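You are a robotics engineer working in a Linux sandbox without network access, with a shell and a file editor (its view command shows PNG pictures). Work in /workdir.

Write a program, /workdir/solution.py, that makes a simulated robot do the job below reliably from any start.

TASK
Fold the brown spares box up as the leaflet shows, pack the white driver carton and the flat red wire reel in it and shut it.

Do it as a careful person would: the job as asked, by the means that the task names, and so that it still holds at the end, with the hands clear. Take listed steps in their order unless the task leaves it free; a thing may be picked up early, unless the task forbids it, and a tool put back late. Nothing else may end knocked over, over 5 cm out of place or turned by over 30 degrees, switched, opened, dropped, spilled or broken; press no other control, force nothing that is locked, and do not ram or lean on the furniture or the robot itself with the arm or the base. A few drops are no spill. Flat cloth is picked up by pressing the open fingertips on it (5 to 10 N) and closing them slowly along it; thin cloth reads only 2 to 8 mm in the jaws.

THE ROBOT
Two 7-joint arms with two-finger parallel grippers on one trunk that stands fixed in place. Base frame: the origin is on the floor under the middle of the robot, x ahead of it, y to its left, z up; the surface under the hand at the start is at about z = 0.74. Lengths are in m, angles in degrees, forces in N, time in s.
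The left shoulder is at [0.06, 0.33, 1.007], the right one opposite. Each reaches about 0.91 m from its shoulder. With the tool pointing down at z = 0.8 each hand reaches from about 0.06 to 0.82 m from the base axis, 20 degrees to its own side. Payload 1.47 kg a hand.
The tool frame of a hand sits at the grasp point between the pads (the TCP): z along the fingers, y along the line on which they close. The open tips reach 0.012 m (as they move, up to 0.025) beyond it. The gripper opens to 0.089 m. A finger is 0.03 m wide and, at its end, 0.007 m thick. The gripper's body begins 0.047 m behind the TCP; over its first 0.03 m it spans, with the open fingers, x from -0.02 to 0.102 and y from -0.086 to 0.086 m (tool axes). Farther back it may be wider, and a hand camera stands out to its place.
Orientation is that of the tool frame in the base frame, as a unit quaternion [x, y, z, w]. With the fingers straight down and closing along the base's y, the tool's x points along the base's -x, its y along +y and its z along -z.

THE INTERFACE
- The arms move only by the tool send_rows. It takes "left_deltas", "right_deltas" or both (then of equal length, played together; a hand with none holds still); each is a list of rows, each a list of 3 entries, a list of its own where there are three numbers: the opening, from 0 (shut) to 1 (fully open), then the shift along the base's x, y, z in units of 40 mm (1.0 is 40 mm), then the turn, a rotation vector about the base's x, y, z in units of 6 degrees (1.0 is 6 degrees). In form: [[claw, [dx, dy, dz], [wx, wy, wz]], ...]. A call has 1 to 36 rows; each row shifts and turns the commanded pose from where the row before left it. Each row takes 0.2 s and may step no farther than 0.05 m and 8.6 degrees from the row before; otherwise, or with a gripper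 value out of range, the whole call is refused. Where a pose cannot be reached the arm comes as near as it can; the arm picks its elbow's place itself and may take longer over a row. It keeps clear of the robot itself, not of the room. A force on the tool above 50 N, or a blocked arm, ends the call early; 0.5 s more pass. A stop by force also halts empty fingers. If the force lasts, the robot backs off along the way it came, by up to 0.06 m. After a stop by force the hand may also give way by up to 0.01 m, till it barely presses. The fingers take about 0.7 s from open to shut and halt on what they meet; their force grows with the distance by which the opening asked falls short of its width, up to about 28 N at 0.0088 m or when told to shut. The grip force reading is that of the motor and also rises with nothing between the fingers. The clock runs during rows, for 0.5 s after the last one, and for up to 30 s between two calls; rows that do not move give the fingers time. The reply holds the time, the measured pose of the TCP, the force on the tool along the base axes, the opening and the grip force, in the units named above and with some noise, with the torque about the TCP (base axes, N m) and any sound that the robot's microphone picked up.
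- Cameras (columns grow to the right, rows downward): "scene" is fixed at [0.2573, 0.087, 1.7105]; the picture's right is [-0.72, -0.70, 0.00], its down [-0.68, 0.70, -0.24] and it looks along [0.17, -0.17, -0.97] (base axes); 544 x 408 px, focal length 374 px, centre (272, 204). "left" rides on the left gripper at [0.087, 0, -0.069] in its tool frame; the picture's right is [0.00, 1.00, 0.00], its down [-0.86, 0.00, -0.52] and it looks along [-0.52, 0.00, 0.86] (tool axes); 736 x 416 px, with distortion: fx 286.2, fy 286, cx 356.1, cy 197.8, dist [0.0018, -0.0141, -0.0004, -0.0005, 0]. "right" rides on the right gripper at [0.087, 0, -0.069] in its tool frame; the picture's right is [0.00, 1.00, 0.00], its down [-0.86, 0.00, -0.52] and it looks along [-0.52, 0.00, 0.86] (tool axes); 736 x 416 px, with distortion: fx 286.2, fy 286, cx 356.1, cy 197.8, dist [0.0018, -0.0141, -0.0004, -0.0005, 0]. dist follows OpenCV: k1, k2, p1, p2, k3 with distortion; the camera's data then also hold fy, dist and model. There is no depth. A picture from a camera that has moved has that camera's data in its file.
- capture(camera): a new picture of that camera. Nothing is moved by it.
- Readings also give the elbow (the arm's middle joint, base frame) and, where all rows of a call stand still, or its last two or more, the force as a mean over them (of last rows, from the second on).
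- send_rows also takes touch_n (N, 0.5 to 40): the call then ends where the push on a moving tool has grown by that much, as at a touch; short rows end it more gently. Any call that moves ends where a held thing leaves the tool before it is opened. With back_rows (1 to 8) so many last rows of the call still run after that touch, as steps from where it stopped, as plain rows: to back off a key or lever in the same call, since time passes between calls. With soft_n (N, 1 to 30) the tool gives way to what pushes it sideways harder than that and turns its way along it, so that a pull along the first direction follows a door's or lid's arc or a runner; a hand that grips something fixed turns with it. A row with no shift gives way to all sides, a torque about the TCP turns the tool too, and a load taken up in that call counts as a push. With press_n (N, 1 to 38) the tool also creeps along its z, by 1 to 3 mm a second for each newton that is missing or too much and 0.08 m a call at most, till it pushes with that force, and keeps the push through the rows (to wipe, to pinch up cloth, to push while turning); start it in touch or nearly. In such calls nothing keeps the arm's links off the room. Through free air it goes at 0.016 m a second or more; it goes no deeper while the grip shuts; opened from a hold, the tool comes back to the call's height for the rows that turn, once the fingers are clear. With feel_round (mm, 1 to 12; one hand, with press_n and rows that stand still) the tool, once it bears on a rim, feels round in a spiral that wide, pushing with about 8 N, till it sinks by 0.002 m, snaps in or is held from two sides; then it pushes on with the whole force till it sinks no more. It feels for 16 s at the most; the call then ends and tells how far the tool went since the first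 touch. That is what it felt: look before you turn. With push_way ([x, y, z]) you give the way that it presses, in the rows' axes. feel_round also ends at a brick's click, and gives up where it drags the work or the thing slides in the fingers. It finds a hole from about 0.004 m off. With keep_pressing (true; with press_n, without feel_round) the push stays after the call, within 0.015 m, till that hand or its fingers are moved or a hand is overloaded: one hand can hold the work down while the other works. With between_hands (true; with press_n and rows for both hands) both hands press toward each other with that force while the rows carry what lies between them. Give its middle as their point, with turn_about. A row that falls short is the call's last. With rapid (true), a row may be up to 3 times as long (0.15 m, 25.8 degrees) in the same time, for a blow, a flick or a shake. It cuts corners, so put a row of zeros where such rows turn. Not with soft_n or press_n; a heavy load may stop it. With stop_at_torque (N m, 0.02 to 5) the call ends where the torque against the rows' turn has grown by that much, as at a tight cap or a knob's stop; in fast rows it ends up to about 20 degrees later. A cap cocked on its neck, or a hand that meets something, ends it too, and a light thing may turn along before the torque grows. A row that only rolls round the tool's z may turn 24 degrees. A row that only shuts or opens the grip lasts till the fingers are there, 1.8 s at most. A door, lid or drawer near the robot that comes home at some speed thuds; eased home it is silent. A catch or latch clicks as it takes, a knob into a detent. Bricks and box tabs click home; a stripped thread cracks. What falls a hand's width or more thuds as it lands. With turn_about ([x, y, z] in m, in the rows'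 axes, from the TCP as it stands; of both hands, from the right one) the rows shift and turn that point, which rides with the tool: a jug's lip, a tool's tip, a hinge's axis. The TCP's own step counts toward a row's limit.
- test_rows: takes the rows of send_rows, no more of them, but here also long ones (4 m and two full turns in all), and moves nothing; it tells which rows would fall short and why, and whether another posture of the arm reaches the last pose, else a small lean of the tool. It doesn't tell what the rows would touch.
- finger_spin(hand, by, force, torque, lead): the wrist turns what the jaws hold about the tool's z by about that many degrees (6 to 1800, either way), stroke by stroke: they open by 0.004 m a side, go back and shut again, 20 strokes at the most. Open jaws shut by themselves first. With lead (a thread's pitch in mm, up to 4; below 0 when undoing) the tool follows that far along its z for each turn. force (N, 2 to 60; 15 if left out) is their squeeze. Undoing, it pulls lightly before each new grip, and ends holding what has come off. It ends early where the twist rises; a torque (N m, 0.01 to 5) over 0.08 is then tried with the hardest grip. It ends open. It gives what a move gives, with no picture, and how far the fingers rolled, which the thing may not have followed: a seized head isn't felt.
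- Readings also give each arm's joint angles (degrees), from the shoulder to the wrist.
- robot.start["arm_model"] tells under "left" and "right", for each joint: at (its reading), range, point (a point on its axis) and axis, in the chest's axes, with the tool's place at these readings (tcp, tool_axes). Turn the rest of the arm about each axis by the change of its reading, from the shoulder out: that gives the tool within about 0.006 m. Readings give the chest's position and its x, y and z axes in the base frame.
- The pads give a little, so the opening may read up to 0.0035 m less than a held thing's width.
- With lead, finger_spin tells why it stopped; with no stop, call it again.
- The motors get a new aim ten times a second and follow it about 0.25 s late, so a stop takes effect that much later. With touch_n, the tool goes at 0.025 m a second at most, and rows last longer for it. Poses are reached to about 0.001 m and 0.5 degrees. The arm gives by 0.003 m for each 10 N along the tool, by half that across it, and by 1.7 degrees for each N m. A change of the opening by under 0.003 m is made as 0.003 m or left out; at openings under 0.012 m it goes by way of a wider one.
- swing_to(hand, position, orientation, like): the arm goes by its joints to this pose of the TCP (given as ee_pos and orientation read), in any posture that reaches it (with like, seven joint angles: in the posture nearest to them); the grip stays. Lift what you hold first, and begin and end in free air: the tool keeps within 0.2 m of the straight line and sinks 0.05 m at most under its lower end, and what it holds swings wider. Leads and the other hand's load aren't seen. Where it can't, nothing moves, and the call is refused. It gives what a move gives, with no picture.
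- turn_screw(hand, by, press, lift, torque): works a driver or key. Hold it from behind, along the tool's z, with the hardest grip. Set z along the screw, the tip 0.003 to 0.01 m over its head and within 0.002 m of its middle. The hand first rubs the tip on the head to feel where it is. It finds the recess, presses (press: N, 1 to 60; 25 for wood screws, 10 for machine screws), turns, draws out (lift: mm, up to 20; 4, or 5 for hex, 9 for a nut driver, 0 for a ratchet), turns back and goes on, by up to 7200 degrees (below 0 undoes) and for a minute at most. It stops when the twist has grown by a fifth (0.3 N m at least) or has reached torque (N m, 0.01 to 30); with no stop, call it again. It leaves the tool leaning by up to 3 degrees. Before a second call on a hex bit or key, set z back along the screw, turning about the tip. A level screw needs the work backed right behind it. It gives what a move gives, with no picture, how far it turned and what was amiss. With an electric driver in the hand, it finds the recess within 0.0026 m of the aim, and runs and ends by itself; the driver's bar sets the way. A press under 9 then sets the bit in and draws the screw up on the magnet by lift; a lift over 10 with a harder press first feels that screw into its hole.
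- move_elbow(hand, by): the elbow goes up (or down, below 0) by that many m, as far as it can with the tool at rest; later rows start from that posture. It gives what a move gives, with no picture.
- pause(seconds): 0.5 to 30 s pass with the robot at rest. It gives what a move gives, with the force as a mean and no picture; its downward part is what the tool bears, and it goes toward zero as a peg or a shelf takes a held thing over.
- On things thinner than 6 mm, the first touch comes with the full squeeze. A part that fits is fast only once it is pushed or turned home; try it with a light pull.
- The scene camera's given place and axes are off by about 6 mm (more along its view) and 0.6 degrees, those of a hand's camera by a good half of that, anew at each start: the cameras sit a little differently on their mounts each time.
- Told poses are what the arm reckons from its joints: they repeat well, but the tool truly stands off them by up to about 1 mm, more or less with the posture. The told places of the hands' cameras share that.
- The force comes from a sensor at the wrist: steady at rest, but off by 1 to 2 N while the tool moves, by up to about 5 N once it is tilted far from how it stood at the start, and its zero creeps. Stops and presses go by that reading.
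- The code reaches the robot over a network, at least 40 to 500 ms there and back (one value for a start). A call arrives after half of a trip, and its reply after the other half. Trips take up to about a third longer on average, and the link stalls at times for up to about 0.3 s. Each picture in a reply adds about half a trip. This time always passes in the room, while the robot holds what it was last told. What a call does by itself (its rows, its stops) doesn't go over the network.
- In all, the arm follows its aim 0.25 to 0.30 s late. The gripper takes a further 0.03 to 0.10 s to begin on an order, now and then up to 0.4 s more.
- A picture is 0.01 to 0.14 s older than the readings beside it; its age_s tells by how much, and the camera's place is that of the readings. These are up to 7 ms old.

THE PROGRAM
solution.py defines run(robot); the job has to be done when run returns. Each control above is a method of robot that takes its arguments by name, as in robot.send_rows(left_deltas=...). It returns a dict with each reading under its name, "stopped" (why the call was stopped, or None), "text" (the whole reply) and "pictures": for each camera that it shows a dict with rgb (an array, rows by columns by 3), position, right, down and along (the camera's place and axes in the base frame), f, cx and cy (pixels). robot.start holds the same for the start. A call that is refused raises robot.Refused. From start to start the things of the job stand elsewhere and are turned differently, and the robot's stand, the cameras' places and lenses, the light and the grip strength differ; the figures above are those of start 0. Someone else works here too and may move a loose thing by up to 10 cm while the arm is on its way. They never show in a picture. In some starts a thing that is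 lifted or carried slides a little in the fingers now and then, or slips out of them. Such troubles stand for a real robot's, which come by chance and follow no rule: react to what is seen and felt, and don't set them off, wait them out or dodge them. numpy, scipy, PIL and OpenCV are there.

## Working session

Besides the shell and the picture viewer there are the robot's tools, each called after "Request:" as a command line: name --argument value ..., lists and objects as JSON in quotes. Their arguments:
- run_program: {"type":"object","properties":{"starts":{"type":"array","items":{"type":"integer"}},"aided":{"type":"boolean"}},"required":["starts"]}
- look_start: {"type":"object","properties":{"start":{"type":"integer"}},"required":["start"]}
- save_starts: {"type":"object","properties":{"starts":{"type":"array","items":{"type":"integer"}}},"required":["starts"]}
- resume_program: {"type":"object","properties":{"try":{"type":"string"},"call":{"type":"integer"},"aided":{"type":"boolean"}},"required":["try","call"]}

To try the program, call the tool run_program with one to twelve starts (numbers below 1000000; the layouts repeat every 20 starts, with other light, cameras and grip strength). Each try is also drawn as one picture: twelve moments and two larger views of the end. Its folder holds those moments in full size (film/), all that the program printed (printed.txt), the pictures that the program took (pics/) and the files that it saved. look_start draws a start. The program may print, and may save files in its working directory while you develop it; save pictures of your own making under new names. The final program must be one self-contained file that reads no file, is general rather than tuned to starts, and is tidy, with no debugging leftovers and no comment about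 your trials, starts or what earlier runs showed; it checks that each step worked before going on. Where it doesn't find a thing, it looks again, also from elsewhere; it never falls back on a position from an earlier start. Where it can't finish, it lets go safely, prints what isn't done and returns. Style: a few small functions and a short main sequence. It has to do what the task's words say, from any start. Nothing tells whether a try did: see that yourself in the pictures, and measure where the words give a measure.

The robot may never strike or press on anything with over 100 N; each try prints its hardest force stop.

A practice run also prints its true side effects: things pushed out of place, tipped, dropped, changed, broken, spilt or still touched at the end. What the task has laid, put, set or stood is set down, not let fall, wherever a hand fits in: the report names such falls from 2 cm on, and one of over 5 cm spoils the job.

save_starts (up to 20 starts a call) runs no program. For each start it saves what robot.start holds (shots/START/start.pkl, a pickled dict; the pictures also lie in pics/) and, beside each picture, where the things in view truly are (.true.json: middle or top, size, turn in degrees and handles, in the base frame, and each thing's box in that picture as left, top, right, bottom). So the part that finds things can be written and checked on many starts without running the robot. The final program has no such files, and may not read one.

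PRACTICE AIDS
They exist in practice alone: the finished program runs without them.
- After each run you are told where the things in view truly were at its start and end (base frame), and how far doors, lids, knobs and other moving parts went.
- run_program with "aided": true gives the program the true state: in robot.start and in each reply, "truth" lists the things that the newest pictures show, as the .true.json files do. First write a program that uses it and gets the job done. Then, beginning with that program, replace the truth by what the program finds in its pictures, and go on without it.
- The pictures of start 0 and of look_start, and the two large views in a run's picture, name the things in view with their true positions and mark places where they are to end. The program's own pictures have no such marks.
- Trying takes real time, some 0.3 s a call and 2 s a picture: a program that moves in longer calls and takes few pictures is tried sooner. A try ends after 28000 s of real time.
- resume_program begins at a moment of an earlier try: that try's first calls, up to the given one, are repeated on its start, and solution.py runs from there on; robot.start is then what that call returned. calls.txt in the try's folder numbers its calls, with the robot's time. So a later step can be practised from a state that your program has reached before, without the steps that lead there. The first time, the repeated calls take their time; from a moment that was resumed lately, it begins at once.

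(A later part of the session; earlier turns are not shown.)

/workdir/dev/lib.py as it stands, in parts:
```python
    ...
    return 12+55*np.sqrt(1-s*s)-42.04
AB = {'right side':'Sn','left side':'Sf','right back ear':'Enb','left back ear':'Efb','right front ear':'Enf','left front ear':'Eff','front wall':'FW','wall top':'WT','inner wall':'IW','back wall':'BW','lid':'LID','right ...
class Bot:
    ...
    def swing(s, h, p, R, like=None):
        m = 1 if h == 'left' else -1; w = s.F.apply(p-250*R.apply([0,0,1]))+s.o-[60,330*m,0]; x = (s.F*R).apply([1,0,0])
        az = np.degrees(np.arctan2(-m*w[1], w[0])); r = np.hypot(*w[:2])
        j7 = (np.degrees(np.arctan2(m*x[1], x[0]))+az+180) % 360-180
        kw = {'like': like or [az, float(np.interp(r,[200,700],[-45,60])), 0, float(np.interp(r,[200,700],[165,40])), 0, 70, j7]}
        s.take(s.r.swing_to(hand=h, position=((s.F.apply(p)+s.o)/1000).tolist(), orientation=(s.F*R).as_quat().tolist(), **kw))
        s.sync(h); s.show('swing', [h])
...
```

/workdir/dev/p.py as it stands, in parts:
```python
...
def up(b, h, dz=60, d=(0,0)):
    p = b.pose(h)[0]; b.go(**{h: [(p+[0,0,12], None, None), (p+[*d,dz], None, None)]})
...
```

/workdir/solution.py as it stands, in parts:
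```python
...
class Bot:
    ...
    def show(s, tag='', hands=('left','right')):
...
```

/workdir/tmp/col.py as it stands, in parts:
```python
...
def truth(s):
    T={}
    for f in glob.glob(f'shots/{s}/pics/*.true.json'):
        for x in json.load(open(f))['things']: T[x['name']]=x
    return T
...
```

```bash
mkdir -p /workdir/src; cd /workdir; cat > src/a_base.py <<'E'
"""Fold the spares box, pack the driver carton and the wire reel in it, and shut it.

Lengths are in mm, angles in degrees, forces in N; heights count from the table.
In the box's own frame the origin is the middle of its floor, x runs from the near side
to the far side and y from the lid to the front wall.
"""
from collections import namedtuple

import cv2
import numpy as np
from scipy.ndimage import map_coordinates
from scipy.optimize import minimize
from scipy.spatial.transform import Rotation

TABLE_Z = 740
OPEN = 88.7
UP = np.array([0, 0, 1.0])

Pose = namedtuple('Pose', 'tcp axes gap')


class Trouble(Exception):
    """A step did not work."""


# ---------------------------------------------------------------- geometry

def vec(*parts):
    return np.array(parts, float)


def sin(angle):
    return np.sin(np.radians(angle))


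def cos(angle):
    return np.cos(np.radians(angle))


def wrap(angle, period=360):
    return (angle + period / 2) % period - period / 2


def rotation(vector):
    return Rotation.from_rotvec(vector, degrees=True)


def tool(heading, lean=0, side=90):
    """Fingers down, the camera towards `heading`, the wrist leaning towards `side`."""
    upright = rotation(heading * UP) * rotation([180, 0, 0])
    return rotation(lean * vec(-sin(side), cos(side), 0)) * upright


def tip_reach(gap):
    """How far the fingertips stand out beyond the TCP."""
    return np.sqrt(55 ** 2 - (gap / 2 - 9) ** 2) - 30


class Place(namedtuple('Place', 'x y yaw')):
    """A frame on the table."""

    def way(self, direction):
        return rotation(self.yaw * UP).apply(direction)

    def point(self, local):
        return self.way(local) + [self.x, self.y, 0]

    def local(self, point):
        return rotation(-self.yaw * UP).apply(point - vec(self.x, self.y, 0))

    def child(self, x, y, yaw=0):
        return Place(*self.point([x, y, 0])[:2], self.yaw + yaw)

    def distance(self, other):
        return np.hypot(self.x - other.x, self.y - other.y)

    def tips(self, point, axes, gap=0, corner=(0, 0)):
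        """The pose that has the fingertips' middle, or a `corner` off it, at this point."""
        axes = rotation(self.yaw * UP) * axes
        return Pose(self.point(point) - axes.apply([*corner, tip_reach(gap)]), axes, gap)


BASE = Place(0, 0, 0)


# ---------------------------------------------------------------- hands

class Hand:
    def __init__(self, job, side):
        self.job, self.side = job, side
        self.sign = 1 if side == 'left' else -1
        self.gap = min(self.opening(), OPEN)
        self.mount = np.zeros(6)

    def read(self, name):
        return np.array(self.job.reply[f'{self.side}_{name}'], float)

    def opening(self):
        return 1000 * float(self.read('opening'))

    def pose(self):
        tcp = 1000 * self.read('ee_pos') - TABLE_Z * UP
        return Pose(tcp, Rotation.from_quat(self.read('orientation')), self.gap)

    def tip(self, corner=(0, 0)):
        tcp, axes, _ = self.pose()
        return tcp + axes.apply([*corner, tip_reach(self.opening())])

    def aim(self, shift=(0, 0, 0), gap=None):
        """The commanded pose, from which the arm gives way under load, plus a shift."""
        tcp, axes, _ = self.pose()
        load = axes.inv().apply(self.read('ft_force'))
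        if np.linalg.norm(load) > 2:
            tcp = tcp - axes.apply(load * [0.15, 0.15, 0.33])
        return Pose(tcp + shift, axes, self.gap if gap is None else gap)

    def path(self, poses, step, turn):
        path = [self.aim()]
        for goal in poses:
            start = path[-1]
            shift = goal.tcp - start.tcp
            swing = (goal.axes * start.axes.inv()).as_rotvec(degrees=True)
            count = 1 + int(max(np.linalg.norm(shift) / step, np.linalg.norm(swing) / turn))
            path += [Pose(start.tcp + k * shift, rotation(k * swing) * start.axes,
                          start.gap + k * (goal.gap - start.gap))
                     for k in np.arange(1, count + 1) / count]
        return path

    def send(self, path, options):
        rows = [[float(np.clip(b.gap / OPEN, 0, 1)), ((b.tcp - a.tcp) / 40).tolist(),
                 ((b.axes * a.axes.inv()).as_rotvec(degrees=True) / 6).tolist()]
                for a, b in zip(path, path[1:])]
        reply = self.job.robot.send_rows(**{self.side + '_deltas': rows}, **options)
        self.job.reply, self.gap = reply, path[-1].gap
        stop = reply['stopped'] or ''
        if 'limit' in stop or 'blocked' in stop:
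            raise Trouble(f'the {self.side} arm ran into something')
        if not stop and 'out of reach' in reply['text']:
            if np.linalg.norm(self.aim().tcp - path[-1].tcp) > 10:
                raise Trouble(f'the {self.side} arm cannot reach its place')
        return stop

    def go(self, *poses, step=30, turn=8, still=0, **options):
        """Move through the poses; returns why the move ended early, or ''."""
        path = self.path(poses, step, turn)
        path += path[-1:] * still
        for first in range(0, len(path) - 1, 36):
            stop = self.send(path[first:first + 37], options)
            if stop:
                return stop
        return ''

    def shape(self, *poses, **options):
        """Move through the poses one by one, also where card slides off the fingers."""
        for pose in poses:
            if self.go(pose, **options):
                self.go(pose, **options)

    def feel(self, pose, force=4):
        """Creep to the pose; true if something is touched on the way."""
        return 'force' in self.go(pose, step=4, touch_n=force)

    def lower(self, pose):
        """Creep to a pose that should be free."""
        if self.feel(pose, 10):
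            raise Trouble(f'the {self.side} hand met something on its way down')

    def push(self, force, way, *poses, **options):
        self.go(*poses or [self.aim()], press_n=force, push_way=list(map(float, way)), **options)

    def grip(self, gap):
        self.go(self.aim(gap=gap), still=4)
        return self.opening()

    def rise(self, height=110):
        lift = max(height - self.tip()[2], 1)
        self.shape(self.aim(min(lift, 12) * UP), self.aim(lift * UP))

    def swing(self, pose):
        """Go by the joints, into the posture with the elbow up."""
        wrist = pose.tcp - 250 * pose.axes.apply(UP)
        ahead, inward = wrist[0] - 60, 330 - self.sign * wrist[1]
        bearing, reach = np.degrees(np.arctan2(inward, ahead)), np.hypot(ahead, inward)
        x, y, _ = pose.axes.apply([1, 0, 0])
        like = [bearing, np.interp(reach, [200, 700], [-45, 60]), 0,
                np.interp(reach, [200, 700], [165, 40]), 0, 70,
                wrap(bearing + self.sign * np.degrees(np.arctan2(y, x)))]
        self.job.reply = self.job.robot.swing_to(
            hand=self.side, position=((pose.tcp + TABLE_Z * UP) / 1000).tolist(),
            orientation=pose.axes.as_quat().tolist(), like=list(map(float, like)))

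    def shot(self):
        self.go(self.aim())
        return Shot(self.job.robot.capture(camera=self.side)['pictures'][self.side], self.mount)


E
cat > src/b_see.py <<'E'
# ---------------------------------------------------------------- the blank

def strip(half, y0, y1):
    return [(-half, y0), (half, y0), (half, y1), (-half, y1)]


def blank_panels():
    """Each panel's parent, hinge on the flat blank (heading outward) and outline."""
    panels = {
        'floor': (None, BASE, strip(91.5, -76.5, 76.5)),
        'front wall': ('floor', Place(0, 76.5, 90), strip(93, 76.5, 131.5)),
        'wall top': ('front wall', Place(0, 131.5, 90), strip(86, 131.5, 138.2)),
        'inner wall': ('wall top', Place(0, 138.2, 90), strip(86, 138.2, 190.5)),
        'back wall': ('floor', Place(0, -76.5, -90), strip(93, -76.5, -131.5)),
        'lid': ('back wall', Place(0, -131.5, -90), strip(87, -131.5, -275)),
        'flap': ('lid', Place(0, -275, -90), [(-82, -275), (82, -275), (70, -321), (-70, -321)])}
    side = vec((91.5, -73), (146.5, -73), (146.5, 73), (91.5, 73))
    ear = vec((94.5, 73), (144.5, 73), (144.5, 113), (134.5, 132), (94.5, 132))
    wing = vec((87, -138.5), (97, -140), (106, -146.5), (118, -159.5), (126, -171.5),
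               (134.5, -190), (134.5, -250), (87, -268))
    for name, s, heading in (('near', -1, 180), ('far', 1, 0)):
        panels[f'{name} side'] = ('floor', Place(91.5 * s, -20, heading), side * (s, 1))
        panels[f'{name} wing'] = ('lid', Place(87 * s, -222, heading), wing * (s, 1))
        for end, t in (('front', 1), ('back', -1)):
            panels[f'{name} {end} ear'] = (f'{name} side', Place(0, 73 * t, 90 * t), ear * (s, t))
    return panels


PANELS = blank_panels()


def outlines(angles):
    """Points all round each panel, in the box's frame, with the creases at these angles."""
    rings = []
    for name, (_, _, corners) in PANELS.items():
        closed = vec(*corners, corners[0])
        along = np.linspace(0, len(corners), 121)
        ring = np.c_[(*(np.interp(along, range(len(closed)), c) for c in closed.T), 0 * along)]
        while name:
            parent, hinge, _ = PANELS[name]
            pivot = hinge.point([0, 0, 0])
            ring = rotation(hinge.way([0, -angles.get(name, 0), 0])).apply(ring - pivot) + pivot
            name = parent
        rings.append(ring + 2 * UP)
    return np.array(rings)


def placed(rings, place):
    return place.point(rings.reshape(-1, 3)).reshape(rings.shape)


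# ---------------------------------------------------------------- seeing

MAP_CORNER = vec(100, -750)
MAP_SIZE = (750, 1450)
CARD_TINT = 0.48


def blur(image, sigma):
    return cv2.GaussianBlur(image, (0, 0), sigma)


def cells(points):
    """Column and row of table points in a map."""
    return np.round(points[..., :2] - MAP_CORNER).astype(np.int32)


class Shot:
    """A hand camera's picture, with its colours taken relative to the table's."""

    def __init__(self, picture, mount):
        self.picture, self.mount, self.slopes = picture, mount, {}
        logs = np.log(blur(np.float32(picture['rgb']), 0.7) + 4)
        self.light = logs[..., 1]
        red, yellow = logs[..., 0] - self.light, self.light - logs[..., 2]
        lit = self.light > 4.2
        counts = [np.mean(abs((red + yellow)[lit] - t) < 0.05) for t in np.arange(-0.5, 1, 0.02)]
        pairs = np.multiply(counts[:50], np.add(counts[24:74], 0.01))
        table = lit & (abs(red + yellow + 0.5 - 0.02 * np.argmax(pairs)) < 0.05)
        self.red, self.yellow = red - np.median(red[table]), yellow - np.median(yellow[table])
        self.card = np.clip((self.red + self.yellow) / CARD_TINT * 1.5 - 0.25, 0, 1)
        self.card *= (abs(self.red - 0.7 * self.yellow) < 0.25) & (self.light > 3.5)

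    def pixels(self, points):
        camera = self.picture
        axes = rotation(self.mount[3:]).as_matrix() @ [camera[k] for k in ('right', 'down', 'along')]
        seen = (points + TABLE_Z * UP - 1000 * np.array(camera['position'])) @ axes.T + self.mount[:3]
        x, y = (np.clip(seen[..., k] / np.maximum(seen[..., 2], 1), -1.7, 1.7) for k in (0, 1))
        k1, k2, p1, p2, k3 = camera.get('dist', np.zeros(5))
        r = x * x + y * y
        gain = 1 + r * (k1 + r * (k2 + r * k3))
        x, y = (x * gain + 2 * p1 * x * y + p2 * (r + 2 * x * x),
                y * gain + 2 * p2 * x * y + p1 * (r + 2 * y * y))
        return (camera['f'] * x + camera['cx'] - 0.5,
                camera.get('fy', camera['f']) * y + camera['cy'] - 0.5)

    def maps(self, height, *layers):
        """Layers of the picture laid out on the level at this height, one cell to a mm."""
        x, y = np.meshgrid(*(np.arange(n) + c for n, c in zip(MAP_SIZE, MAP_CORNER)))
        columns, rows = np.float32(self.pixels(np.stack([x, y, 0 * x + height], -1)))
        return [cv2.remap(np.float32(layer), columns, rows, cv2.INTER_LINEAR) for layer in layers]

    def match(self, rings, sigma=1.5):
        """How many pixels of the outlines lie on a border between card and background."""
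        if sigma not in self.slopes:
            self.slopes[sigma] = np.gradient(blur(self.card, sigma) * sigma * 2.5)
        x, y = self.pixels(rings)
        dx, dy = np.diff(x), np.diff(y)
        x, y = x[:, :-1] + dx / 2, y[:, :-1] + dy / 2
        down, right = (map_coordinates(s, [y, x], order=1, output=float) for s in self.slopes[sigma])
        return np.sign((x * dy - y * dx).sum(1)) @ (down * dx - right * dy).sum(1)


def climb(score, count):
    """The nearest top of a score, from zero, first on blurred and then on sharp pictures."""
    best = np.zeros(count)
    for sigma in (8, 3, 1.5):
        best = minimize(lambda x: -score(x, sigma) / 100, best, method='L-BFGS-B',
                        bounds=[(x - 3 * sigma, x + 3 * sigma) for x in best],
                        options={'eps': 0.02, 'ftol': 1e-5}).x
    return best


def fit_place(shots, rings, guess):
    def moved(x):
        return guess.child(x[0], x[1], x[2] / 3)

    def score(x, sigma=1.5):
        return sum(shot.match(placed(rings, moved(x)), sigma) for shot in shots)
    best = climb(score, 3)
    return moved(best), score(best)


def fit_angle(shot, place, angles, name):
    """A crease's angle; where the picture does not tell, the expected one."""
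    def score(angle):
        rings = placed(outlines({**angles, name: angle}), place)
        return shot.match(rings) - 0.1 * abs(angle - angles[name])
    return max(np.arange(0, 125, 1.5), key=score)


def fit_mount(shots, place):
    """Correct a camera's seat on the hand so that its views of the flat blank agree."""
    rings, mount = outlines({}), shots[0].mount

    def score(x, sigma):
        mount[:] = x[3:] * [1, 1, 1, 0.1, 0.1, 0.1]
        blank = placed(rings, place.child(x[0], x[1], x[2] / 3))
        return sum(shot.match(blank, sigma) for shot in shots) - 0.3 * x[3:] @ x[3:]
    best = climb(score, 9)
    score(best, 1.5)
    return place.child(best[0], best[1], best[2] / 3)


def footprint(place, margin=0):
    """A map of what the flat blank covers."""
    mask = np.zeros(MAP_SIZE[::-1], np.uint8)
    for ring in cells(placed(outlines({}), place)):
        cv2.fillPoly(mask, [ring], 1)
        cv2.polylines(mask, [ring], True, 1, 2 * margin + 1)
    return mask


def find_blank(shots):
    """The flat blank's place, searched over the whole table, or None."""
    card = np.max([shot.maps(3, shot.card)[0] for shot in shots], 0)
    card = np.pad(blur(card, 2)[::5, ::5], 68) - np.float32(0.5)
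    rings, found = outlines({}), []
    for yaw in range(-180, 180, 5):
        shape = np.zeros((137, 137), np.float32)
        for ring in placed(rings, Place(340, 340, yaw)):
            cv2.fillPoly(shape, [np.int32(ring[:, :2] / 5 + 0.5)], 1)
        _, top, _, cell = cv2.minMaxLoc(cv2.matchTemplate(card, shape, cv2.TM_CCORR))
        found.append((2 * top / shape.sum(), Place(*MAP_CORNER + 5 * vec(*cell), yaw)))
    share, place = max(found)
    return fit_place(shots, rings, place)[0] if share > 0.5 else None


def patches(mask, least, most):
    """Outlines of the mask's patches with an area in this range, largest first."""
    mask = cv2.morphologyEx(np.uint8(mask), cv2.MORPH_CLOSE, np.ones((3, 3)))
    found = cv2.findContours(mask, cv2.RETR_EXTERNAL, cv2.CHAIN_APPROX_NONE)[0]
    found = [c for c in found if least < cv2.contourArea(cv2.convexHull(c)) < most]
    return sorted(found, key=cv2.contourArea, reverse=True)


def find_reel(shot):
    """The reel's place, by the red disc on its top, or None."""
    red, = shot.maps(17, np.where(shot.light > 2.5, shot.red - shot.yellow, 0))
    for patch in patches(red > 0.55, 1100, 3200):
        disc = cv2.fillPoly(np.zeros(red.shape, np.uint8), [patch], 1)
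        _, radius, _, cell = cv2.minMaxLoc(cv2.distanceTransform(disc, cv2.DIST_L2, 0))
        if 18 < radius < 28:
            return Place(*MAP_CORNER + cell, 0)
    return None


def find_carton(shot):
    """The carton's place, by the green stripe along one long edge of its top, or None."""
    green, light = shot.maps(17, np.where(shot.light > 3.5, -shot.red, 0), shot.light)
    for patch in patches(green > 0.2, 800, 1900):
        cell, (length, width), yaw = cv2.minAreaRect(patch)
        if width > length:
            length, width, yaw = width, length, yaw + 90
        if 70 < length < 90 and 10 < width < 22:
            stripe = Place(*MAP_CORNER + cell, wrap(yaw, 180))
            beside = [cells(stripe.point([(x, s * y, 0) for x in range(-36, 37, 2) for y in (11, 14)]))
                      for s in (1, -1)]
            one, other = (np.median(map_coordinates(light, c.T[::-1], order=0)) for c in beside)
            return stripe.child(0, 18.3 if one > other else -18.3)
    return None


def clutter(shots):
    """A map of where no picture shows bare table."""
    bare = []
    for shot in shots:
        rough = np.hypot(*np.gradient(blur(shot.light, 1))) > 0.025
        plain = ~rough & (np.hypot(blur(shot.red, 2), blur(shot.yellow, 2)) < 0.15) & (shot.light > 4)
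        bare.append(cv2.erode(shot.maps(0, plain)[0], np.ones((9, 9))))
    return np.max(bare, 0) < 0.5


def best_spot(blocked, shape, room, wish, region):
    """Where in the region the shape's points have this much room, nearest to the wish."""
    free = cv2.distanceTransform(np.uint8(~blocked), cv2.DIST_L2, 5)

    def merit(place):
        column, row = cells(shape + [place.x, place.y, 0]).T
        least = map_coordinates(free, [row, column], order=0).min()
        return min(least, room) - 0.05 * place.distance(wish)
    (x0, x1), (y0, y1) = region
    return max((Place(x, y, 0) for x in np.arange(x0, x1, 4) for y in np.arange(y0, y1, 4)), key=merit)


E
cat src/a_base.py src/b_see.py > tmp/V.py; cat > tmp/t1.py <<'E'
import pickle,time
from tmp.V import *
from tmp.col import truth
np.set_printoptions(precision=1,suppress=True)
for s in range(20):
    S=pickle.load(open(f'shots/{s}/start.pkl','rb')); T=truth(s); t0=time.time()
    shots=[Shot(S['pictures'][k],np.zeros(6)) for k in ('left','right')]
    def err(p,n,per=360):
        if p is None: return None
        t=T[n]; return vec(p.x-t['centre'][0]*1000,p.y-t['centre'][1]*1000,wrap(p.yaw-t['yaw']+180,per))
    b=find_blank(shots)
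    print(s,err(b,'brown spares box'),[err(find_reel(x),'flat red wire reel',1e-3) for x in shots],[err(find_carton(x),'white driver carton',180) for x in shots],round(time.time()-t0,1))
E
python3 tmp/t1.py | sed 's/array//g'
```

```text
0 [-3.1 -2.2  0.1] [([-4., -2., -0.]), ([-5., -8., -0.])] [([-2.3, -2.6, -0.1]), ([-3.4, -9.2,  0.1])] 0.8
1 [ 2.  -1.1  0.6] [([-2., -1., -0.]), ([ 0., -1., -0.])] [([-2.1, -0.4,  1. ]), ([-0.6, -2.9,  1. ])] 0.6
2 [ 2.3 -2.2 -0.2] [([ 0., -1., -0.]), ([ 1., -7., -0.])] [None, ([ 2.9, -7. , -0.1])] 0.5
3 [4.  3.5 0.4] [None, ([ 5., -1., -0.])] [None, ([ 6.6, -2. , -0.1])] 0.6
4 [-1.8  0.1 -0.3] [([ 1., -5., -0.]), None] [([ 3.2, -4.9, -0.2]), None] 0.6
5 [-2.8  8.  -0.4] [([-3.,  6., -0.]), ([-1., 10., -0.])] [None, None] 0.6
6 [-1.2 -1.5  0.5] [([ 0.,  1., -0.]), ([-2., -3., -0.])] [None, ([-1.4, -4.9,  0.4])] 0.7
7 [-0.7  0.9 -0. ] [([-4., -1., -0.]), ([ 0.,  4., -0.])] [None, None] 0.6
8 [ 1.9  4.3 -0.1] [([ 7.,  3., -0.]), ([ 0.,  2., -0.])] [None, None] 0.5
9 [-0.4  3.1  0.1] [([ 0., -5., -0.]), ([-2.,  1., -0.])] [([-0.3, -5.6,  0.1]), ([-1.4, -0.2,  0.2])] 0.6
10 [-0.6  0.4 -0.5] [([ 0., -2., -0.]), ([-1.,  5., -0.])] [([ 2.8, -1.4,  0.1]), ([3.1, 5. , 0.4])] 0.6
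11 None [([-1.,  1., -0.]), ([ 2., -4., -0.])] [None, None] 0.5
12 [-0.3 -0.5 -0.1] [([ 1., -2., -0.]), ([-1., -5., -0.])] [([ 0.7, -0.6, -0.7]), ([ 0.4, -6.1, -0.2])] 0.6
13 [-2.9 -2.5  0.5] [([ 4., -2., -0.]), ([-4., -1., -0.])] [([ 6.2, -2. ,  0. ]), ([-5.1, -3.4,  0. ])] 0.5
14 [ 0.5 -6.7  0.4] [([ 0., -7., -0.]), ([ 0.,  1., -0.])] [([-0.1, -7.6, -0.2]), ([-0.9,  0.8, -0.2])] 0.7
15 [-1.4  0.5  0. ] [([-1.,  1., -0.]), ([-1., -4., -0.])] [([-1. ,  1. , -1.1]), None] 0.5
16 [-0. -0.  0.] [([ 0.,  0., -0.]), ([ 3., -5., -0.])] [None, ([ 4.6, -5.7, -0.1])] 0.6
17 [ 0.3  1.2 -0.3] [([-4.,  1., -0.]), None] [([-3. ,  1.2,  0.2]), None] 0.6
18 [ 5.6  5.  -0.2] [([-2.,  1., -0.]), ([ 7.,  3., -0.])] [([-1.6,  1.4, -0.1]), None] 0.7
19 [-0.1  0.4  0.1] [([ 0., -2., -0.]), ([ 0.,  0., -0.])] [([ 0.4, -2.3,  0.5]), None] 0.5
```

```bash
cd /workdir; python3 - <<'E'
s=open('src/a_base.py').read()
s=s.replace("""        lift = max(height - self.tip()[2], 1)
        self.shape(self.aim(min(lift, 12) * UP), self.aim(lift * UP))
""","""        tcp, axes, gap = self.pose()
        lift = max(height - self.tip()[2], 0)
        self.shape(*(Pose(tcp + z * UP, axes, gap) for z in sorted({min(lift, 15), lift})))
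""")
open('src/a_base.py','w').write(s)
E
cat > src/c_steps.py <<'E'
# ---------------------------------------------------------------- the job's state

FINDERS = {'reel': find_reel, 'carton': find_carton}
ITEM_WIDTH = 52


class Job:
    def __init__(self, robot):
        self.robot, self.reply = robot, robot.start
        self.left, self.right = Hand(self, 'left'), Hand(self, 'right')
        self.box, self.angles, self.items = None, {}, {}

    def hinge(self, name):
        return self.box.child(*PANELS[name][1])


def stand_by(hand):
    hand.rise(120)
    hand.go(BASE.tips((390, 330 * hand.sign, 230), tool(0), hand.gap))


def survey(job, shift=0):
    """Pictures of the whole table from both hands."""
    for hand in (job.left, job.right):
        hand.rise(300)
        hand.swing(BASE.tips((440, 180 * hand.sign + shift, 310), tool(0, 30, 180)))
        hand.grip(0)
    return [job.left.shot(), job.right.shot()]


def search(job, what, find):
    """What `find` makes of the table, looked at from several places if need be."""
    for shift in (0, 120, -80):
        shots = survey(job, shift)
        found = find(shots)
        if found:
            return found, shots
    raise Trouble(f'the {what} is nowhere to be seen')


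def find_item(name, shots):
    return next(filter(None, map(FINDERS[name], shots)), None)


def look(job, hand, *names):
    """Find the box again from above and measure the named creases."""
    hand.rise(170)
    shot = hand.shot()
    place, score = fit_place([shot], outlines(job.angles), job.box)
    if score < 150:
        raise Trouble('the box is not where it was')
    for name in names:
        job.angles[name] = fit_angle(shot, place, job.angles, name)
    job.box = fit_place([shot], outlines(job.angles), place)[0] if names else place


# ---------------------------------------------------------------- carrying

def sight(job, name):
    """Hover over an item until it is seen to lie still under the hand; returns the grasp."""
    hand = job.left
    for _ in range(5):
        place = job.items[name]
        other = job.items['carton']
        if name == 'reel' and place.distance(other) < 130:
            place = place._replace(yaw=np.degrees(np.arctan2(other.y - place.y, other.x - place.x)))
        grasp = place._replace(yaw=wrap(place.yaw, 180))
        hand.rise(120)
        hand.go(grasp.tips((0, 0, 130), tool(0), 84))
        seen = FINDERS[name](hand.shot())
        job.items[name] = seen or search(job, name, lambda shots: find_item(name, shots))[0]
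        if seen and seen.distance(place) < 25:
            return seen._replace(yaw=grasp.yaw + (name == 'carton') * wrap(seen.yaw - grasp.yaw, 180))
    raise Trouble(f'the {name} could not be sighted')


def carry(job, name, grasp, goal, height):
    """Pick an item up, take it to the goal and set it down."""
    hand = job.left

    def at(place, z, gap=ITEM_WIDTH - 10):
        return place.tips((0, 0, z), tool(0), ITEM_WIDTH)._replace(gap=gap)

    def held():
        return abs(hand.opening() - ITEM_WIDTH) < 5
    hand.go(at(grasp, 70, 84))
    if hand.feel(at(grasp, 4, 84), 8):
        return
    hand.grip(ITEM_WIDTH - 10)
    before = goal.child(0, 150) if height > 40 and goal.distance(grasp) > 180 else grasp
    try:
        for pose in (at(grasp, 26), at(before, 26), at(before, height), at(goal, height), at(goal, 26)):
            if not held():
                return
            hand.shape(pose, step=25)
        job.items[name] = goal
    finally:
        if held():
            hand.feel(hand.aim(-hand.tip()[2] * UP))
        hand.grip(ITEM_WIDTH + 16)


def put(job, name, goal, height, margin):
    """Bring an item to the goal and see that it lies there."""
    for _ in range(5):
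        grasp = sight(job, name)
        if grasp.distance(goal) < margin and (name == 'reel' or abs(wrap(grasp.yaw - goal.yaw, 180)) < margin):
            return
        carry(job, name, grasp, goal, height)
    raise Trouble(f'the {name} could not be moved')


# ---------------------------------------------------------------- the work place

def calibrate(job):
    job.box = search(job, 'blank', find_blank)[0]
    for hand, other in ((job.left, job.right), (job.right, job.left)):
        stand_by(other)
        x, y, _ = job.box.point([-20, 80 * hand.sign, 0])
        middle = Place(max(x, 370), max(y, 0) if hand is job.left else y, 0)
        shots = []
        for side, heading in ((-70, 0), (70, 0), (20, 90)):
            hand.go(middle.tips((0, side, 190), tool(heading)))
            shots.append(hand.shot())
        job.box = fit_mount(shots, find_blank(shots) or job.box)


def drag_blank(job, goal):
    """Slide the flat blank towards the goal under two spread fingertips."""
    hand = job.right
    goal = goal._replace(yaw=job.box.yaw + np.clip(wrap(goal.yaw - job.box.yaw), -50, 50))
    grip = tool(np.clip(job.box.yaw, -30, 30) - job.box.yaw)
    stand_by(job.left)
    hand.go(job.box.tips((0, -20, 170), grip, 80))
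    look(job, hand)
    hand.go(job.box.tips((0, -20, 16), grip, 80))
    hand.feel(job.box.tips((0, -20, -5), grip, 80))
    hand.push(10, -UP, still=5)
    end = goal.tips((0, -20, 0), grip, 80)
    end.tcp[2] = hand.aim().tcp[2]
    hand.go(end, step=12, turn=2)


def lay_out(job):
    """Set the items aside and slide the blank to where both hands have room all round it."""
    goal = None
    for _ in range(7):
        job.box, shots = search(job, 'blank', find_blank)
        for name in FINDERS:
            job.items[name] = find_item(name, shots) or search(job, name, lambda s: find_item(name, s))[0]
        blocked = clutter(shots) & ~np.bool_(footprint(job.box, 14))
        for place in job.items.values():
            blocked &= ~disc(place, 68)
        goal = goal or best_spot(blocked, outlines({})[:, ::5].reshape(-1, 3), 42,
                                 Place(job.box.x, 50, 0), ((360, 520), (-60, 70)))
        in_way = [name for name, place in job.items.items() if place.y < goal.y + 285]
        if in_way:
            stand_by(job.right)
            for name in in_way:
                other, = (place for key, place in job.items.items() if key != name)
                spot = best_spot(blocked | disc(other, 40), np.zeros((1, 3)), 75,
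                                 Place(goal.x - 90, goal.y + (410 if name == 'reel' else 300), 0),
                                 ((315, 480), (goal.y + 305, 600)))
                put(job, name, spot, 26, 15)
        elif job.box.distance(goal) > 5 or abs(wrap(job.box.yaw)) > 2:
            drag_blank(job, goal)
        else:
            return
    raise Trouble('the blank could not be laid out')


# ---------------------------------------------------------------- folding

def hold_down(job, hand, y, lean, force=35):
    """Pin the card to the table at y, and keep pressing while the other hand works."""
    def at(z):
        return job.box.tips((0, y, z), tool(0, lean))
    hand.go(at(120), at(70))
    if not hand.feel(at(-5)) or hand.tip()[2] > 12:
        raise Trouble('the box could not be held down')
    hand.push(force, -UP, still=8, keep_pressing=True)


def pry(hand, hinge, length, heading, force):
    """Lift a flat panel by pressing on its cut edge; true if the edge came along."""
    corner, inward = (-15 * cos(heading), 0), hinge.way([-1, 0, 0])

    def at(x, z):
        return hinge.tips((x, 0, z), tool(heading), 0, corner)
    hand.go(at(length + 6, 110), at(length + 6, 16))
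    hand.feel(at(length + 6, -6))
    hand.push(force, inward, still=10)
    hand.push(force, inward, *(hand.aim(hinge.way([cos(a) - 1, 0, sin(a)]) * length)
                               for a in np.linspace(0, 50, 17)[1:]))
    radius = np.linalg.norm(hinge.local(hand.tip(corner)))
    hand.shape(at(length + 8, 0.6 * length), step=10)
    return abs(radius - length) < 8


def bend(hand, hinge, length, heading, top, dwell):
    """Get under a lifted panel and bend it over to the top angle, which sets its crease."""
    def at(x, z):
        return hinge.tips((x, 0, z + 1.5), tool(heading), 0, (-15 * cos(heading), 0))

    def behind(a):
        if a < 90:
            return at((length - 2) * cos(a) + 1.5 * sin(a), max(2, length * sin(a) - 11 - 12 * cos(a)))
        return at((length - 11) * cos(a) + 1.5 * sin(a), (length - 11) * sin(a) - 1.5 * cos(a))
    hand.go(at(length + 7, 3))
    hand.go(*map(behind, np.linspace(20, top, top // 8)), step=8, still=3)
    if dwell:
        hand.push(9, hinge.way([-sin(top), 0, cos(top)]), still=10)
        hand.job.robot.pause(seconds=dwell)
    hand.go(*map(behind, range(top - 15, 89, -15)), at(30, length - 11), at(30, 110), step=15)


def fold_panel(job, hand, name, length, top, least, heading=180, force=12, dwell=0):
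    """Fold a panel up until it rests at the least angle or more."""
    flat = job.angles.get(name, 0) < 15
    for attempt in range(4):
        hinge = job.hinge(name)
        hand.go(hinge.tips((length + 22, 0, 120), tool(heading)))
        if not flat or pry(hand, hinge, length, heading, force + attempt):
            bend(hand, hinge, length, heading, top, dwell)
            job.angles[name] = least + 4
        else:
            job.angles[name] = 0
        hand.rise()
        hand.go(hinge.tips((20 if heading else -110, 0, 170), tool(heading)))
        look(job, hand, name)
        if job.angles[name] >= least:
            return
        flat = job.angles[name] < 15
        if not flat:
            top, dwell = top + 3, min(dwell + 10, 30)
    raise Trouble(f'the {name} does not stay up')


def turn_round(job, y):
    """Roll the right hand by way of the quarter turn that its wrist allows."""
    job.right.go(job.box.tips((0, y, 130), tool(90)))


def fold_sides(job):
    stand_by(job.right)
    hold_down(job, job.left, 45, 30)
    fold_panel(job, job.right, 'near side', 55, 138, 80, force=14, dwell=20)
    turn_round(job, -140)
    fold_panel(job, job.right, 'far side', 55, 138, 80, force=14, dwell=20)


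def fold_ear(job, hand, side, end, heading):
    """Sweep an ear in round its side's end until it nearly lies against the side."""
    s, t = (-1 if side == 'near' else 1), (-1 if end == 'back' else 1)
    name, axes = f'{side} {end} ear', tool(heading, 6 * s, 0)

    def at(a, shift=(0, 0, 0)):
        along, face = vec(-s * sin(a), t * cos(a), 0), vec(-s * cos(a), -t * sin(a), 0)
        x, y, _ = abs(axes.inv().apply(face))
        half_finger = max(15 * x + 6 * y, 8 * x + 13 * y)
        return job.box.tips(vec(93 * s, 73 * t, 14) + 38 * along - (1.5 + half_finger) * face + shift, axes)
    for _ in range(3):
        hand.go(at(0, (22 * s, 0, 100)), at(0, (22 * s, 0, 56)))
        hand.lower(at(0, (22 * s, 0, 0)))
        hand.go(*map(at, np.linspace(0, 162, 15)), step=12, still=3)
        hand.go(*map(at, range(142, 60, -20)), at(65, (0, 0, 90)), step=20)
        job.angles[name] = 88
        look(job, hand, name)
        if job.angles[name] > 45:
            return
    raise Trouble(f'the {name} does not stay in')


def straighten_side(job, s, heading):
    """Tip a side back upright after its ears have pulled it outward."""
    def at(out, z):
        half_finger = max(15 * abs(cos(heading)) + 6 * sin(heading), 8 * abs(cos(heading)) + 13 * sin(heading))
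        return job.box.tips((s * (93 + half_finger + out), 55, z), tool(heading))
    job.left.go(at(20, 110), at(20, 35), at(-1, 35), step=20, still=2)
    job.left.go(at(12, 35), at(12, 110), step=25)


def fold_ears(job):
    fold_ear(job, job.right, 'far', 'back', 180)
    turn_round(job, -140)
    fold_ear(job, job.right, 'near', 'back', 0)
    job.right.go(job.box.tips((0, -150, 170), tool(0, -30)))
    job.left.rise()
    job.left.go(job.box.tips((0, 170, 140), tool(45)))
    hold_down(job, job.right, -20, -30, 30)
    for side, s, heading in (('far', 1, 125), ('near', -1, 45)):
        fold_ear(job, job.left, side, 'front', heading)
        straighten_side(job, s, heading)


def pinch(hand, place, z, gap):
    """Come down astride a standing panel and shut; returns its thickness."""
    def at(height, opening):
        return place.tips((0, 0, height), tool(0), 0)._replace(gap=opening)
    hand.go(at(110, gap), at(z + 45, gap))
    hand.lower(at(z, gap))
    return at(z, 0)


def raise_front_wall(job):
    """Crease the inner wall, and by it as a handle lift the front wall."""
    hand = job.left
    fold_panel(job, hand, 'inner wall', 52.3, 125, 50, heading=0)
    pinch(hand, job.box.child(0, 150), 25, 70)
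    arc = [job.box.tips((0, 80 + 54 * cos(a), 25 + 50 * sin(a)), tool(0)) for a in np.linspace(0, 75, 11)]
    hand.go(arc[0], step=4, still=4)
    if not 1.5 < hand.opening() < 5:
        raise Trouble('the inner wall is not in the fingers')
    hand.shape(*arc[-1:]) if hand.go(*arc[1:], step=8, still=2) else None
    hand.shape(hand.aim(job.box.way([0, 25, 0]), 80), step=5, still=2)
    hand.rise(125)


def lock_front_wall(job):
    """Roll the inner wall over the ears and squeeze it until its tabs sit in their slots."""
    hand, box = job.left, job.box

    def outside(y, z, lean, gap):
        return box.tips((0, y, z), tool(0, lean), gap, (0, -gap / 2))
    hand.go(outside(195, 110, 25, 48), outside(195, 48, 25, 48))
    hand.shape(outside(130, 48, 25, 48), outside(79.5, 48, 25, 48), step=6)
    hand.shape(outside(79, 47, 15, 48), outside(78.5, 45, 5, 48), outside(78.5, 38, 0, 48),
               *(outside(78.5, z, 0, gap) for gap, z in ((46, 30), (39, 23), (31, 17.5), (24, 15))),
               step=2, turn=2)
    for _ in range(3):
        for lean, gap in ((0, 21), (5, 17), (10, 14), (10, 10), (0, 10)):
            hand.shape(outside(79, 10, lean, gap)._replace(gap=0), step=2, turn=2, still=3)
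        hand.grip(24)
        hand.shape(box.tips((0, 73, 20), tool(0), 24))
        hand.shape(box.tips((0, 73, 20), tool(0), 10)._replace(gap=0), still=4)
        if 8 < hand.opening() < 10.5:
            job.angles.update({'front wall': 90, 'wall top': 81, 'inner wall': 99})
            return
    raise Trouble('the tabs are not in their slots')


def fold_front_wall(job):
    raise_front_wall(job)
    lock_front_wall(job)


def hold_front_wall(job):
    hand = job.left
    hand.rise()
    pinch(hand, job.box.child(0, 73), 30, 44)
    hand.shape(job.box.tips((0, 73, 17), tool(0), 16), step=4)
    if not 8 < hand.grip(0) < 11:
        raise Trouble('the front wall is not in the fingers')


def hold_lid(job):
    """Let go of the front wall and pin the lid to the table instead."""
    job.left.grip(30)
    job.left.rise()
    hold_down(job, job.left, -165, 20)


def take_flap(job):
    hand = job.right
    pinch(hand, job.box.child(0, -292), 18, 60)
    hand.go(job.box.tips((0, -275, 18), tool(0)), step=4, still=4)
    if not 1.5 < hand.opening() < 5:
        raise Trouble('the flap is not in the fingers')


def swing_lid(job, angles, lean):
    """Carry the flap round the back wall's crease, the hand leaning by this share of the angle."""
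    poses = [job.box.tips((0, -76.5 - 198 * cos(a), 1.5 + 198 * sin(a)), tool(0, lean * a)) for a in angles]
    job.right.go(*(pose._replace(tcp=pose.tcp - pose.axes.apply(16.5 * UP)) for pose in poses), still=2)
    if not 1.5 < job.right.opening() < 5:
        raise Trouble('the flap slipped from the fingers')


def fold_back_wall(job):
    """Crease the back wall, with the folded flap as a handle, and lay it down for the wings."""
    job.right.rise()
    job.right.go(job.box.tips((0, -335, 150), tool(0)))
    hold_lid(job)
    fold_panel(job, job.right, 'flap', 46, 120, 45, heading=0)
    take_flap(job)
    hold_front_wall(job)
    swing_lid(job, [*range(6, 90, 6), *range(90, -1, -6)], 0)
    hold_lid(job)
    job.right.grip(60)
    job.right.rise()
    job.angles['flap'] = 45


def fold_wings(job):
    job.right.go(job.box.tips((-150, -270, 120), tool(0)))
    fold_panel(job, job.right, 'near wing', 47.5, 158, 78)
    turn_round(job, -310)
    fold_panel(job, job.right, 'far wing', 47.5, 158, 78)
    turn_round(job, -310)


def lift_lid(job):
    """Bring the back wall up again; it springs part of the way back."""
    take_flap(job)
    hold_front_wall(job)
    swing_lid(job, [*range(6, 72, 6), *range(72, 29, -6)], 1 / 3)
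    job.right.shape(job.right.aim(gap=50), still=3)
    job.right.rise(200)
    stand_by(job.right)
    job.left.grip(40)
    job.angles['back wall'] = 25
    job.left.rise()
    job.left.go(job.box.tips((20, -30, 190), tool(0)))
    look(job, job.left, 'back wall')


# ---------------------------------------------------------------- packing and shutting

def pack(job):
    for name, x in (('carton', -35), ('reel', 42)):
        put(job, name, job.box.child(x, 0), 76, 7)


def shut_lid(job):
    """Push the lid over against the left hand, which then tucks the flap in."""
    left, right = job.left, job.right
    left.go(job.box.tips((20, -30, 190), tool(0)))
    look(job, left, 'back wall')
    box, hinge = job.box, vec(0, -76.5, 56.5)

    def ray(a):
        return vec(0, cos(a), sin(a))

    def front(point, lean):
        return box.tips(point, tool(90, lean), 30, (-15, 0))

    def back(point, lean, depth=0):
        return box.tips(point, tool(0, -lean), 60, (0, -30 - depth))

    def under_edge(a):
        return back(vec(0, -76.5, -6.5) + 198 * ray(180 - a) + 2 * ray(270 - a), 10 + a / 3.5, 6)

    def on_lid(a, out=55):
        return back(hinge + out * ray(a) + ray(a + 90) * (1.5 + max(0, 6 * sin(a - 35))), 35)
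    left.go(front((0, 100, 120), 30), front((0, 100, 35), 30))
    left.go(front((0, 78.5, 35), 30), step=5)
    rest = job.angles['back wall']
    height = 198 * sin(rest) - 12
    right.go(back((0, -320, 200), 10), back((0, -320, height), 10))
    right.go(*map(under_edge, np.linspace(rest, 91, 11)), step=15, still=2)
    right.shape(*(on_lid(a, out) for a, out in ((75, 135), (72, 110), (72, 80))),
                *map(on_lid, (70, 55, 45, 35, 25)), step=5, touch_n=15)
    crease = hinge + 143.5 * ray(26)
    left.go(front((0, 115, 45), 30), front((0, 115, 92), 10), step=20)
    left.go(*(front(crease + 46 * ray(a) - 10 * UP, 10) for a in range(-21, -70, -8)),
            front((0, 63, 66), 10), step=6, still=2)
    pressed = on_lid(25)
    right.shape(pressed._replace(tcp=pressed.tcp - 10.5 * UP), step=2, touch_n=15)
    left.go(front((0, 100, 80), 10), front((0, 150, 140), 10), step=10)
    right.shape(pressed._replace(tcp=pressed.tcp - 26 * UP), step=2, touch_n=15, still=2)
    right.rise()
    stand_by(left)
    right.go(box.tips((0, -130, 190), tool(90)))
    job.angles.update({'back wall': 89, 'lid': 90, 'flap': 90})
    look(job, right, 'lid')
    if job.angles['lid'] < 85:
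        raise Trouble('the lid stands open')


def let_go(job):
    for hand in (job.right, job.left):
        try:
            hand.grip(min(hand.opening() + 20, OPEN) if hand.opening() > 1 else 0)
            hand.rise(200)
        except (Trouble, job.robot.Refused):
            print(f'The {hand.side} hand could not be lifted clear.')


STEPS = [('find the blank', calibrate), ('clear a work place', lay_out),
         ('fold the sides up', fold_sides), ('fold the ears in', fold_ears),
         ('fold the front wall', fold_front_wall), ('fold the back wall', fold_back_wall),
         ('fold the wings', fold_wings), ('lift the lid', lift_lid),
         ('pack the carton and the reel', pack), ('shut the lid', shut_lid)]


def run(robot):
    job = Job(robot)
    for index, (_, step) in enumerate(STEPS):
        try:
            step(job)
        except (Trouble, robot.Refused) as reason:
            print(f'Stopped: {reason}. Not done: {", ".join(name for name, _ in STEPS[index:])}.')
            break
    else:
        print('The box is folded, packed and shut.')
    let_go(job)
E
python3 - <<'E'
s=open('/workdir/src/b_see.py').read()
s=s.replace('''def find_blank(shots):''','''def disc(place, radius):
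    """A map of the table within this radius of a place."""
    rows, columns = np.ogrid[:MAP_SIZE[1], :MAP_SIZE[0]]
    column, row = cells(vec(*place))
    return np.hypot(columns - column, rows - row) < radius


def find_blank(shots):''')
open('/workdir/src/b_see.py','w').write(s)
E
cat > src/dbg.py <<'E'


# ================================================================ development only
import sys as _sys, json as _json
np.set_printoptions(precision=1, suppress=True, linewidth=220)
_AB = {'right side':'near side','left side':'far side','right back ear':'near back ear','left back ear':'far back ear','right front ear':'near front ear','left front ear':'far front ear','right lid wing':'near wing','left lid wing':'far wing','lid flap':'flap'}
_ini = lambda n: ''.join(w[0] for w in n.split()) + ('l' if n == 'flap' else '')
class _Spy:
    def __init__(s, robot):
        s.r = robot; s.start = robot.start; s.Refused = robot.Refused; s.n = _CFG.get('call', 0); s.job = None; s.truth = {}
    def __getattr__(s, name):
        def call(**kw):
            r = getattr(s.r, name)(**kw); s.n += 1
            f = _sys._getframe(1); st = []
            while f and f.f_code.co_name != 'run': st.append(f.f_code.co_name); f = f.f_back
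            st = [x for x in st if x not in ('send', 'go', '<lambda>', '<listcomp>', 'shape')][:2]
            out = f"{s.n} {r.get('time_s', 0):.0f}s {'<'.join(st)}"
            if name == 'capture':
                s.truth = {t['name'].replace('brown spares box', '').strip() or 'box': t for t in r.get('truth', [])}
                if s.truth:
                    out += ' TRUE ' + ' '.join(f"{_ini(_AB.get(k, k))}={v['now']:.0f}" for k, v in sorted(s.truth.items()) if 'now' in v and abs(v['now']) > 1.4)
                    out += ''.join(f" {k[-6:]}({v['centre'][0]*1000:.0f},{v['centre'][1]*1000:.0f},{wrap(v['yaw']-180):.1f}{', tilt %s' % v['tilt'] if v.get('tilt') else ''})" for k, v in s.truth.items() if k in ('box', 'white driver carton', 'flat red wire reel'))
            elif name != 'pause':
                side = kw.get('hand') or ('left' if 'left_deltas' in kw else 'right'); h = getattr(s.job, side); s.job.reply = r
                b = s.job.box if s.job.box and 'near side' in s.job.angles or 'fold_panel' in st or 'pry' in st or 'bend' in st else BASE
                out += f" {side[0]} {b.local(h.tip())} F{rotation(-b.yaw*UP).apply(h.read('ft_force'))} g{h.opening():.1f}"
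                if 'swing' in st or abs(h.read('joint angles')[2]) > 25: out += f" q{np.int32(h.read('joint angles'))}"
                if r['stopped']: out += ' STOP ' + r['stopped'].split(': ', 1)[-1][:44].replace('the force on the tool changed by as much as ', 'touch')
                for l in r['text'].split('\n'):
                    if 'heard' in l or 'short by' in l: out += ' <<' + l.replace('hand out of reach, approached as far as the arm can', '')[:150]
            print('   ' + ' '.join(out.split()))
            return r
        return call
_fmt = lambda p: '(%.1f,%.1f,%.1f)' % tuple(p)
def _wrap_fn(name, show):
    fn = globals()[name]
    def g(*a, **k):
        r = fn(*a, **k); print(' *', name, show(r, *a)); return r
    g.__name__ = name; globals()[name] = g
_wrap_fn('fit_place', lambda r, *a: f'{_fmt(r[0])} {r[1]:.0f}')
_wrap_fn('fit_angle', lambda r, *a: f'{a[3]} {r}')
_wrap_fn('fit_mount', lambda r, *a: f'{_fmt(r)} {a[0][0].mount*[1,1,1,10,10,10]}')
_wrap_fn('best_spot', lambda r, *a: _fmt(r))
_wrap_fn('sight', lambda r, *a: f'{a[1]} {_fmt(r)}')
_wrap_fn('pry', lambda r, *a: r)
_run = run
def run(robot):
    spy = _Spy(robot); global Job, STEPS
    J = Job
    def make(r):
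        j = spy.job = J(r); st = _CFG.get('state')
        if st:
            j.box = Place(*st['box']); j.angles = st['angles']; j.items = {k: Place(*v) for k, v in st['items'].items()}
            for h, m, g in zip((j.left, j.right), st['mounts'], st['gaps']): h.mount[:] = m; h.gap = g
        return j
    Job = make
    def logged(i, step):
        def g(j):
            print('#STEP', i, step.__name__, spy.n, _json.dumps({'box': j.box and list(map(float, j.box)), 'angles': {k: float(v) for k, v in j.angles.items()}, 'items': {k: list(map(float, v)) for k, v in j.items.items()}, 'mounts': [j.left.mount.tolist(), j.right.mount.tolist()], 'gaps': [float(j.left.gap), float(j.right.gap)]}))
            step(j)
        return g
    STEPS = [(n, logged(i, f)) for i, (n, f) in enumerate(STEPS)][_CFG.get('first', 0):_CFG.get('last', 99) + 1]
    try: _run(spy)
    finally: print(' ' * 2500)
E
cat > bd <<'E'
#!/usr/bin/env python3
"""bd [last] | bd RUN first [last] | bd final"""
import sys,glob,json,py_compile
a=sys.argv[1:]; src=''.join(open(f'/workdir/src/{f}.py').read() for f in ('a_base','b_see','c_steps')); cfg={}
if a!=['final']:
    if len(a)==1: cfg['last']=int(a[0])
    if len(a)>=2:
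        d=sorted(glob.glob(f'/workdir/runs/{a[0]}*'))[-1]
        l=[l for l in open(d+'/printed.txt') if l.startswith(f'#STEP {a[1]} ')][0].split(' ',4)
        cfg={'first':int(a[1]),'call':int(l[3]),'state':json.loads(l[4])}
        if len(a)>2: cfg['last']=int(a[2])
        print(d.split('/')[-1],'call',cfg['call'])
    src+=f'\n_CFG = {cfg!r}\n'+open('/workdir/src/dbg.py').read()
open('/workdir/solution.py','w').write(src); py_compile.compile('/workdir/solution.py',doraise=True)
E
cat > lg <<'E'
#!/bin/bash
# lg RUN|l [grep pattern] [tail n]
cd /workdir; if [ "$1" = l ]; then ds=$(ls -d runs/* | sort -V | tail -1); else ds=$(ls -d runs/$1*); fi
for d in $ds; do echo "== $d"; grep -v '^ *$' $d/printed.txt | sed 's/^\(#STEP [0-9]* [a-z_]* [0-9]*\).*/\1/; s/^  *//' | grep -E -- "${2:-.}" | cut -c1-230 | tail -${3:-70}; done
E
chmod +x bd lg; ./bd 1
```

```text
(no output)
```

Request:
run_program --starts '[11]' --aided true

```text
start 11: the program ran to its end; ended at 344 s after 226 calls; force stops 0; side effects: none; picture: runs/036_start11/film.png
truly, at the start (base frame, m): brown spares box middle [0.402, -0.114, 0.741], turned 155.0 degrees; white driver carton middle [0.301, 0.177, 0.748], turned -15.0 degrees; brown spares box inside top [0.401, -0.116, 0.743], turned 155.0 degrees; flat red wire reel middle [0.415, 0.142, 0.748], turned -90.0 degrees; brown spares box inner wall middle [0.473, 0.036, 0.741], turned to -0.0 degrees (shut 90.0, open 0.0); brown spares box back wall middle [0.357, -0.208, 0.741], turned to -0.0 degrees (shut 90.0, open 0.0); brown spares box left back ear middle [0.466, -0.258, 0.741], turned to 0.0 degrees (shut 90.0, open 0.0); brown spares box left side middle [0.51, -0.165, 0.741], turned to -0.0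 degrees (shut 90.0, open 0.0); blue workshop t-shirt middle [0.578, 0.358, 0.784], its own corners (two of the hem, then the upper outer ends) [[0.672, 0.366, 0.744], [0.568, 0.339, 0.742], [0.658, 0.487, 0.752], [0.647, 0.298, 0.741]], the middle of its top edge [0.467, 0.39, 0.744], 12% lying open; brown spares box right front ear middle [0.338, 0.03, 0.741], turned to -0.0 degrees (shut 90.0, open 0.0); brown spares box wall top middle [0.46, 0.008, 0.741], turned to -0.0 degrees (shut 90.0, open 0.0); box leaflet middle [0.669, -0.181, 0.873], turned -96.0 degrees; brown spares box front wall middle [0.446, -0.02, 0.741], turned to -0.0 degrees (shut 90.0, open 0.0); brown spares box lid middle [0.315, -0.298, 0.741], turned to 0.0 degrees (shut 90.0, open 0.0); brown spares box left lid wing middle [0.411, -0.347, 0.741], turned to 0.0 degrees (shut 90.0, open 0.0); brown spares box left front ear middle [0.553, -0.072, 0.741], turned to -0.0 degrees (shut 90.0, open 0.0)
truly, at the end (base frame, m): brown spares box middle [0.392, 0.048, 0.741], turned 175.0 degrees; white driver carton middle [0.369, 0.356, 0.748], turned 0.0 degrees; brown spares box inside top [0.392, 0.046, 0.743], turned 175.0 degrees; flat red wire reel middle [0.313, 0.461, 0.748], turned -73.0 degrees; brown spares box back wall middle [0.383, -0.056, 0.741], turned to 0.0 degrees (shut 90.0, open 0.0); brown spares box right side middle [0.274, 0.059, 0.742], turned to 0.2 degrees (shut 90.0, open 0.0); brown spares box left side middle [0.511, 0.037, 0.742], turned to 0.3 degrees (shut 90.0, open 0.0); brown spares box front wall middle [0.402, 0.152, 0.742], turned to 0.0 degrees (shut 90.0, open 0.0); brown spares box right back ear middle [0.265, -0.043, 0.742], turned to 0.2 degrees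 (shut 90.0, open 0.0); brown spares box left back ear middle [0.502, -0.065, 0.742], turned to 0.2 degrees (shut 90.0, open 0.0); brown spares box wall top middle [0.405, 0.183, 0.742], turned to -0.0 degrees (shut 90.0, open 0.0); brown spares box right front ear middle [0.283, 0.161, 0.742], turned to 0.2 degrees (shut 90.0, open 0.0); brown spares box left front ear middle [0.52, 0.14, 0.742], turned to 0.2 degrees (shut 90.0, open 0.0); brown spares box inner wall middle [0.407, 0.213, 0.742], turned to 0.0 degrees (shut 90.0, open 0.0); brown spares box lid middle [0.374, -0.154, 0.741], turned to -0.0 degrees (shut 90.0, open 0.0); blue workshop t-shirt middle [0.578, 0.358, 0.784], its own corners (two of the hem, then the upper outer ends) [[0.672, 0.366, 0.744], [0.568, 0.339, 0.742], [0.658, 0.487, 0.752], [0.647, 0.298, 0.741]], the middle of its top edge [0.467, 0.39, 0.744], 12% lying open
truly, parts that move: brown spares box inner wall turns from 90 (shut) to 0 (open) degrees: -0 at the start, -0 to -0 on the way, 0 at the end; brown spares box back wall turns from 90 (shut) to 0 (open) degrees: -0 at the start, -0 to 0.1 on the way, 0 at the end; brown spares box left back ear turns from 90 (shut) to 0 (open) degrees: 0 at the start, 0 to 0.3 on the way, 0.2 at the end; brown spares box left side turns from 90 (shut) to 0 (open) degrees: -0 at the start, -0 to 0.3 on the way, 0.3 at the end; brown spares box right front ear turns from 90 (shut) to 0 (open) degrees: -0 at the start, -0 to 0.2 on the way, 0.2 at the end; brown spares box wall top turns from 90 (shut) to 0 (open) degrees: -0 at the start, -0 to -0 on the way, -0 at the end; brown spares box front wall turns from 90 (shut) to 0 (open) degrees: -0 at the start, -0 to 0.1 on the way, 0 at the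 end; brown spares box lid turns from 90 (shut) to 0 (open) degrees: 0 at the start, -0.1 to 0 on the way, -0 at the end
```

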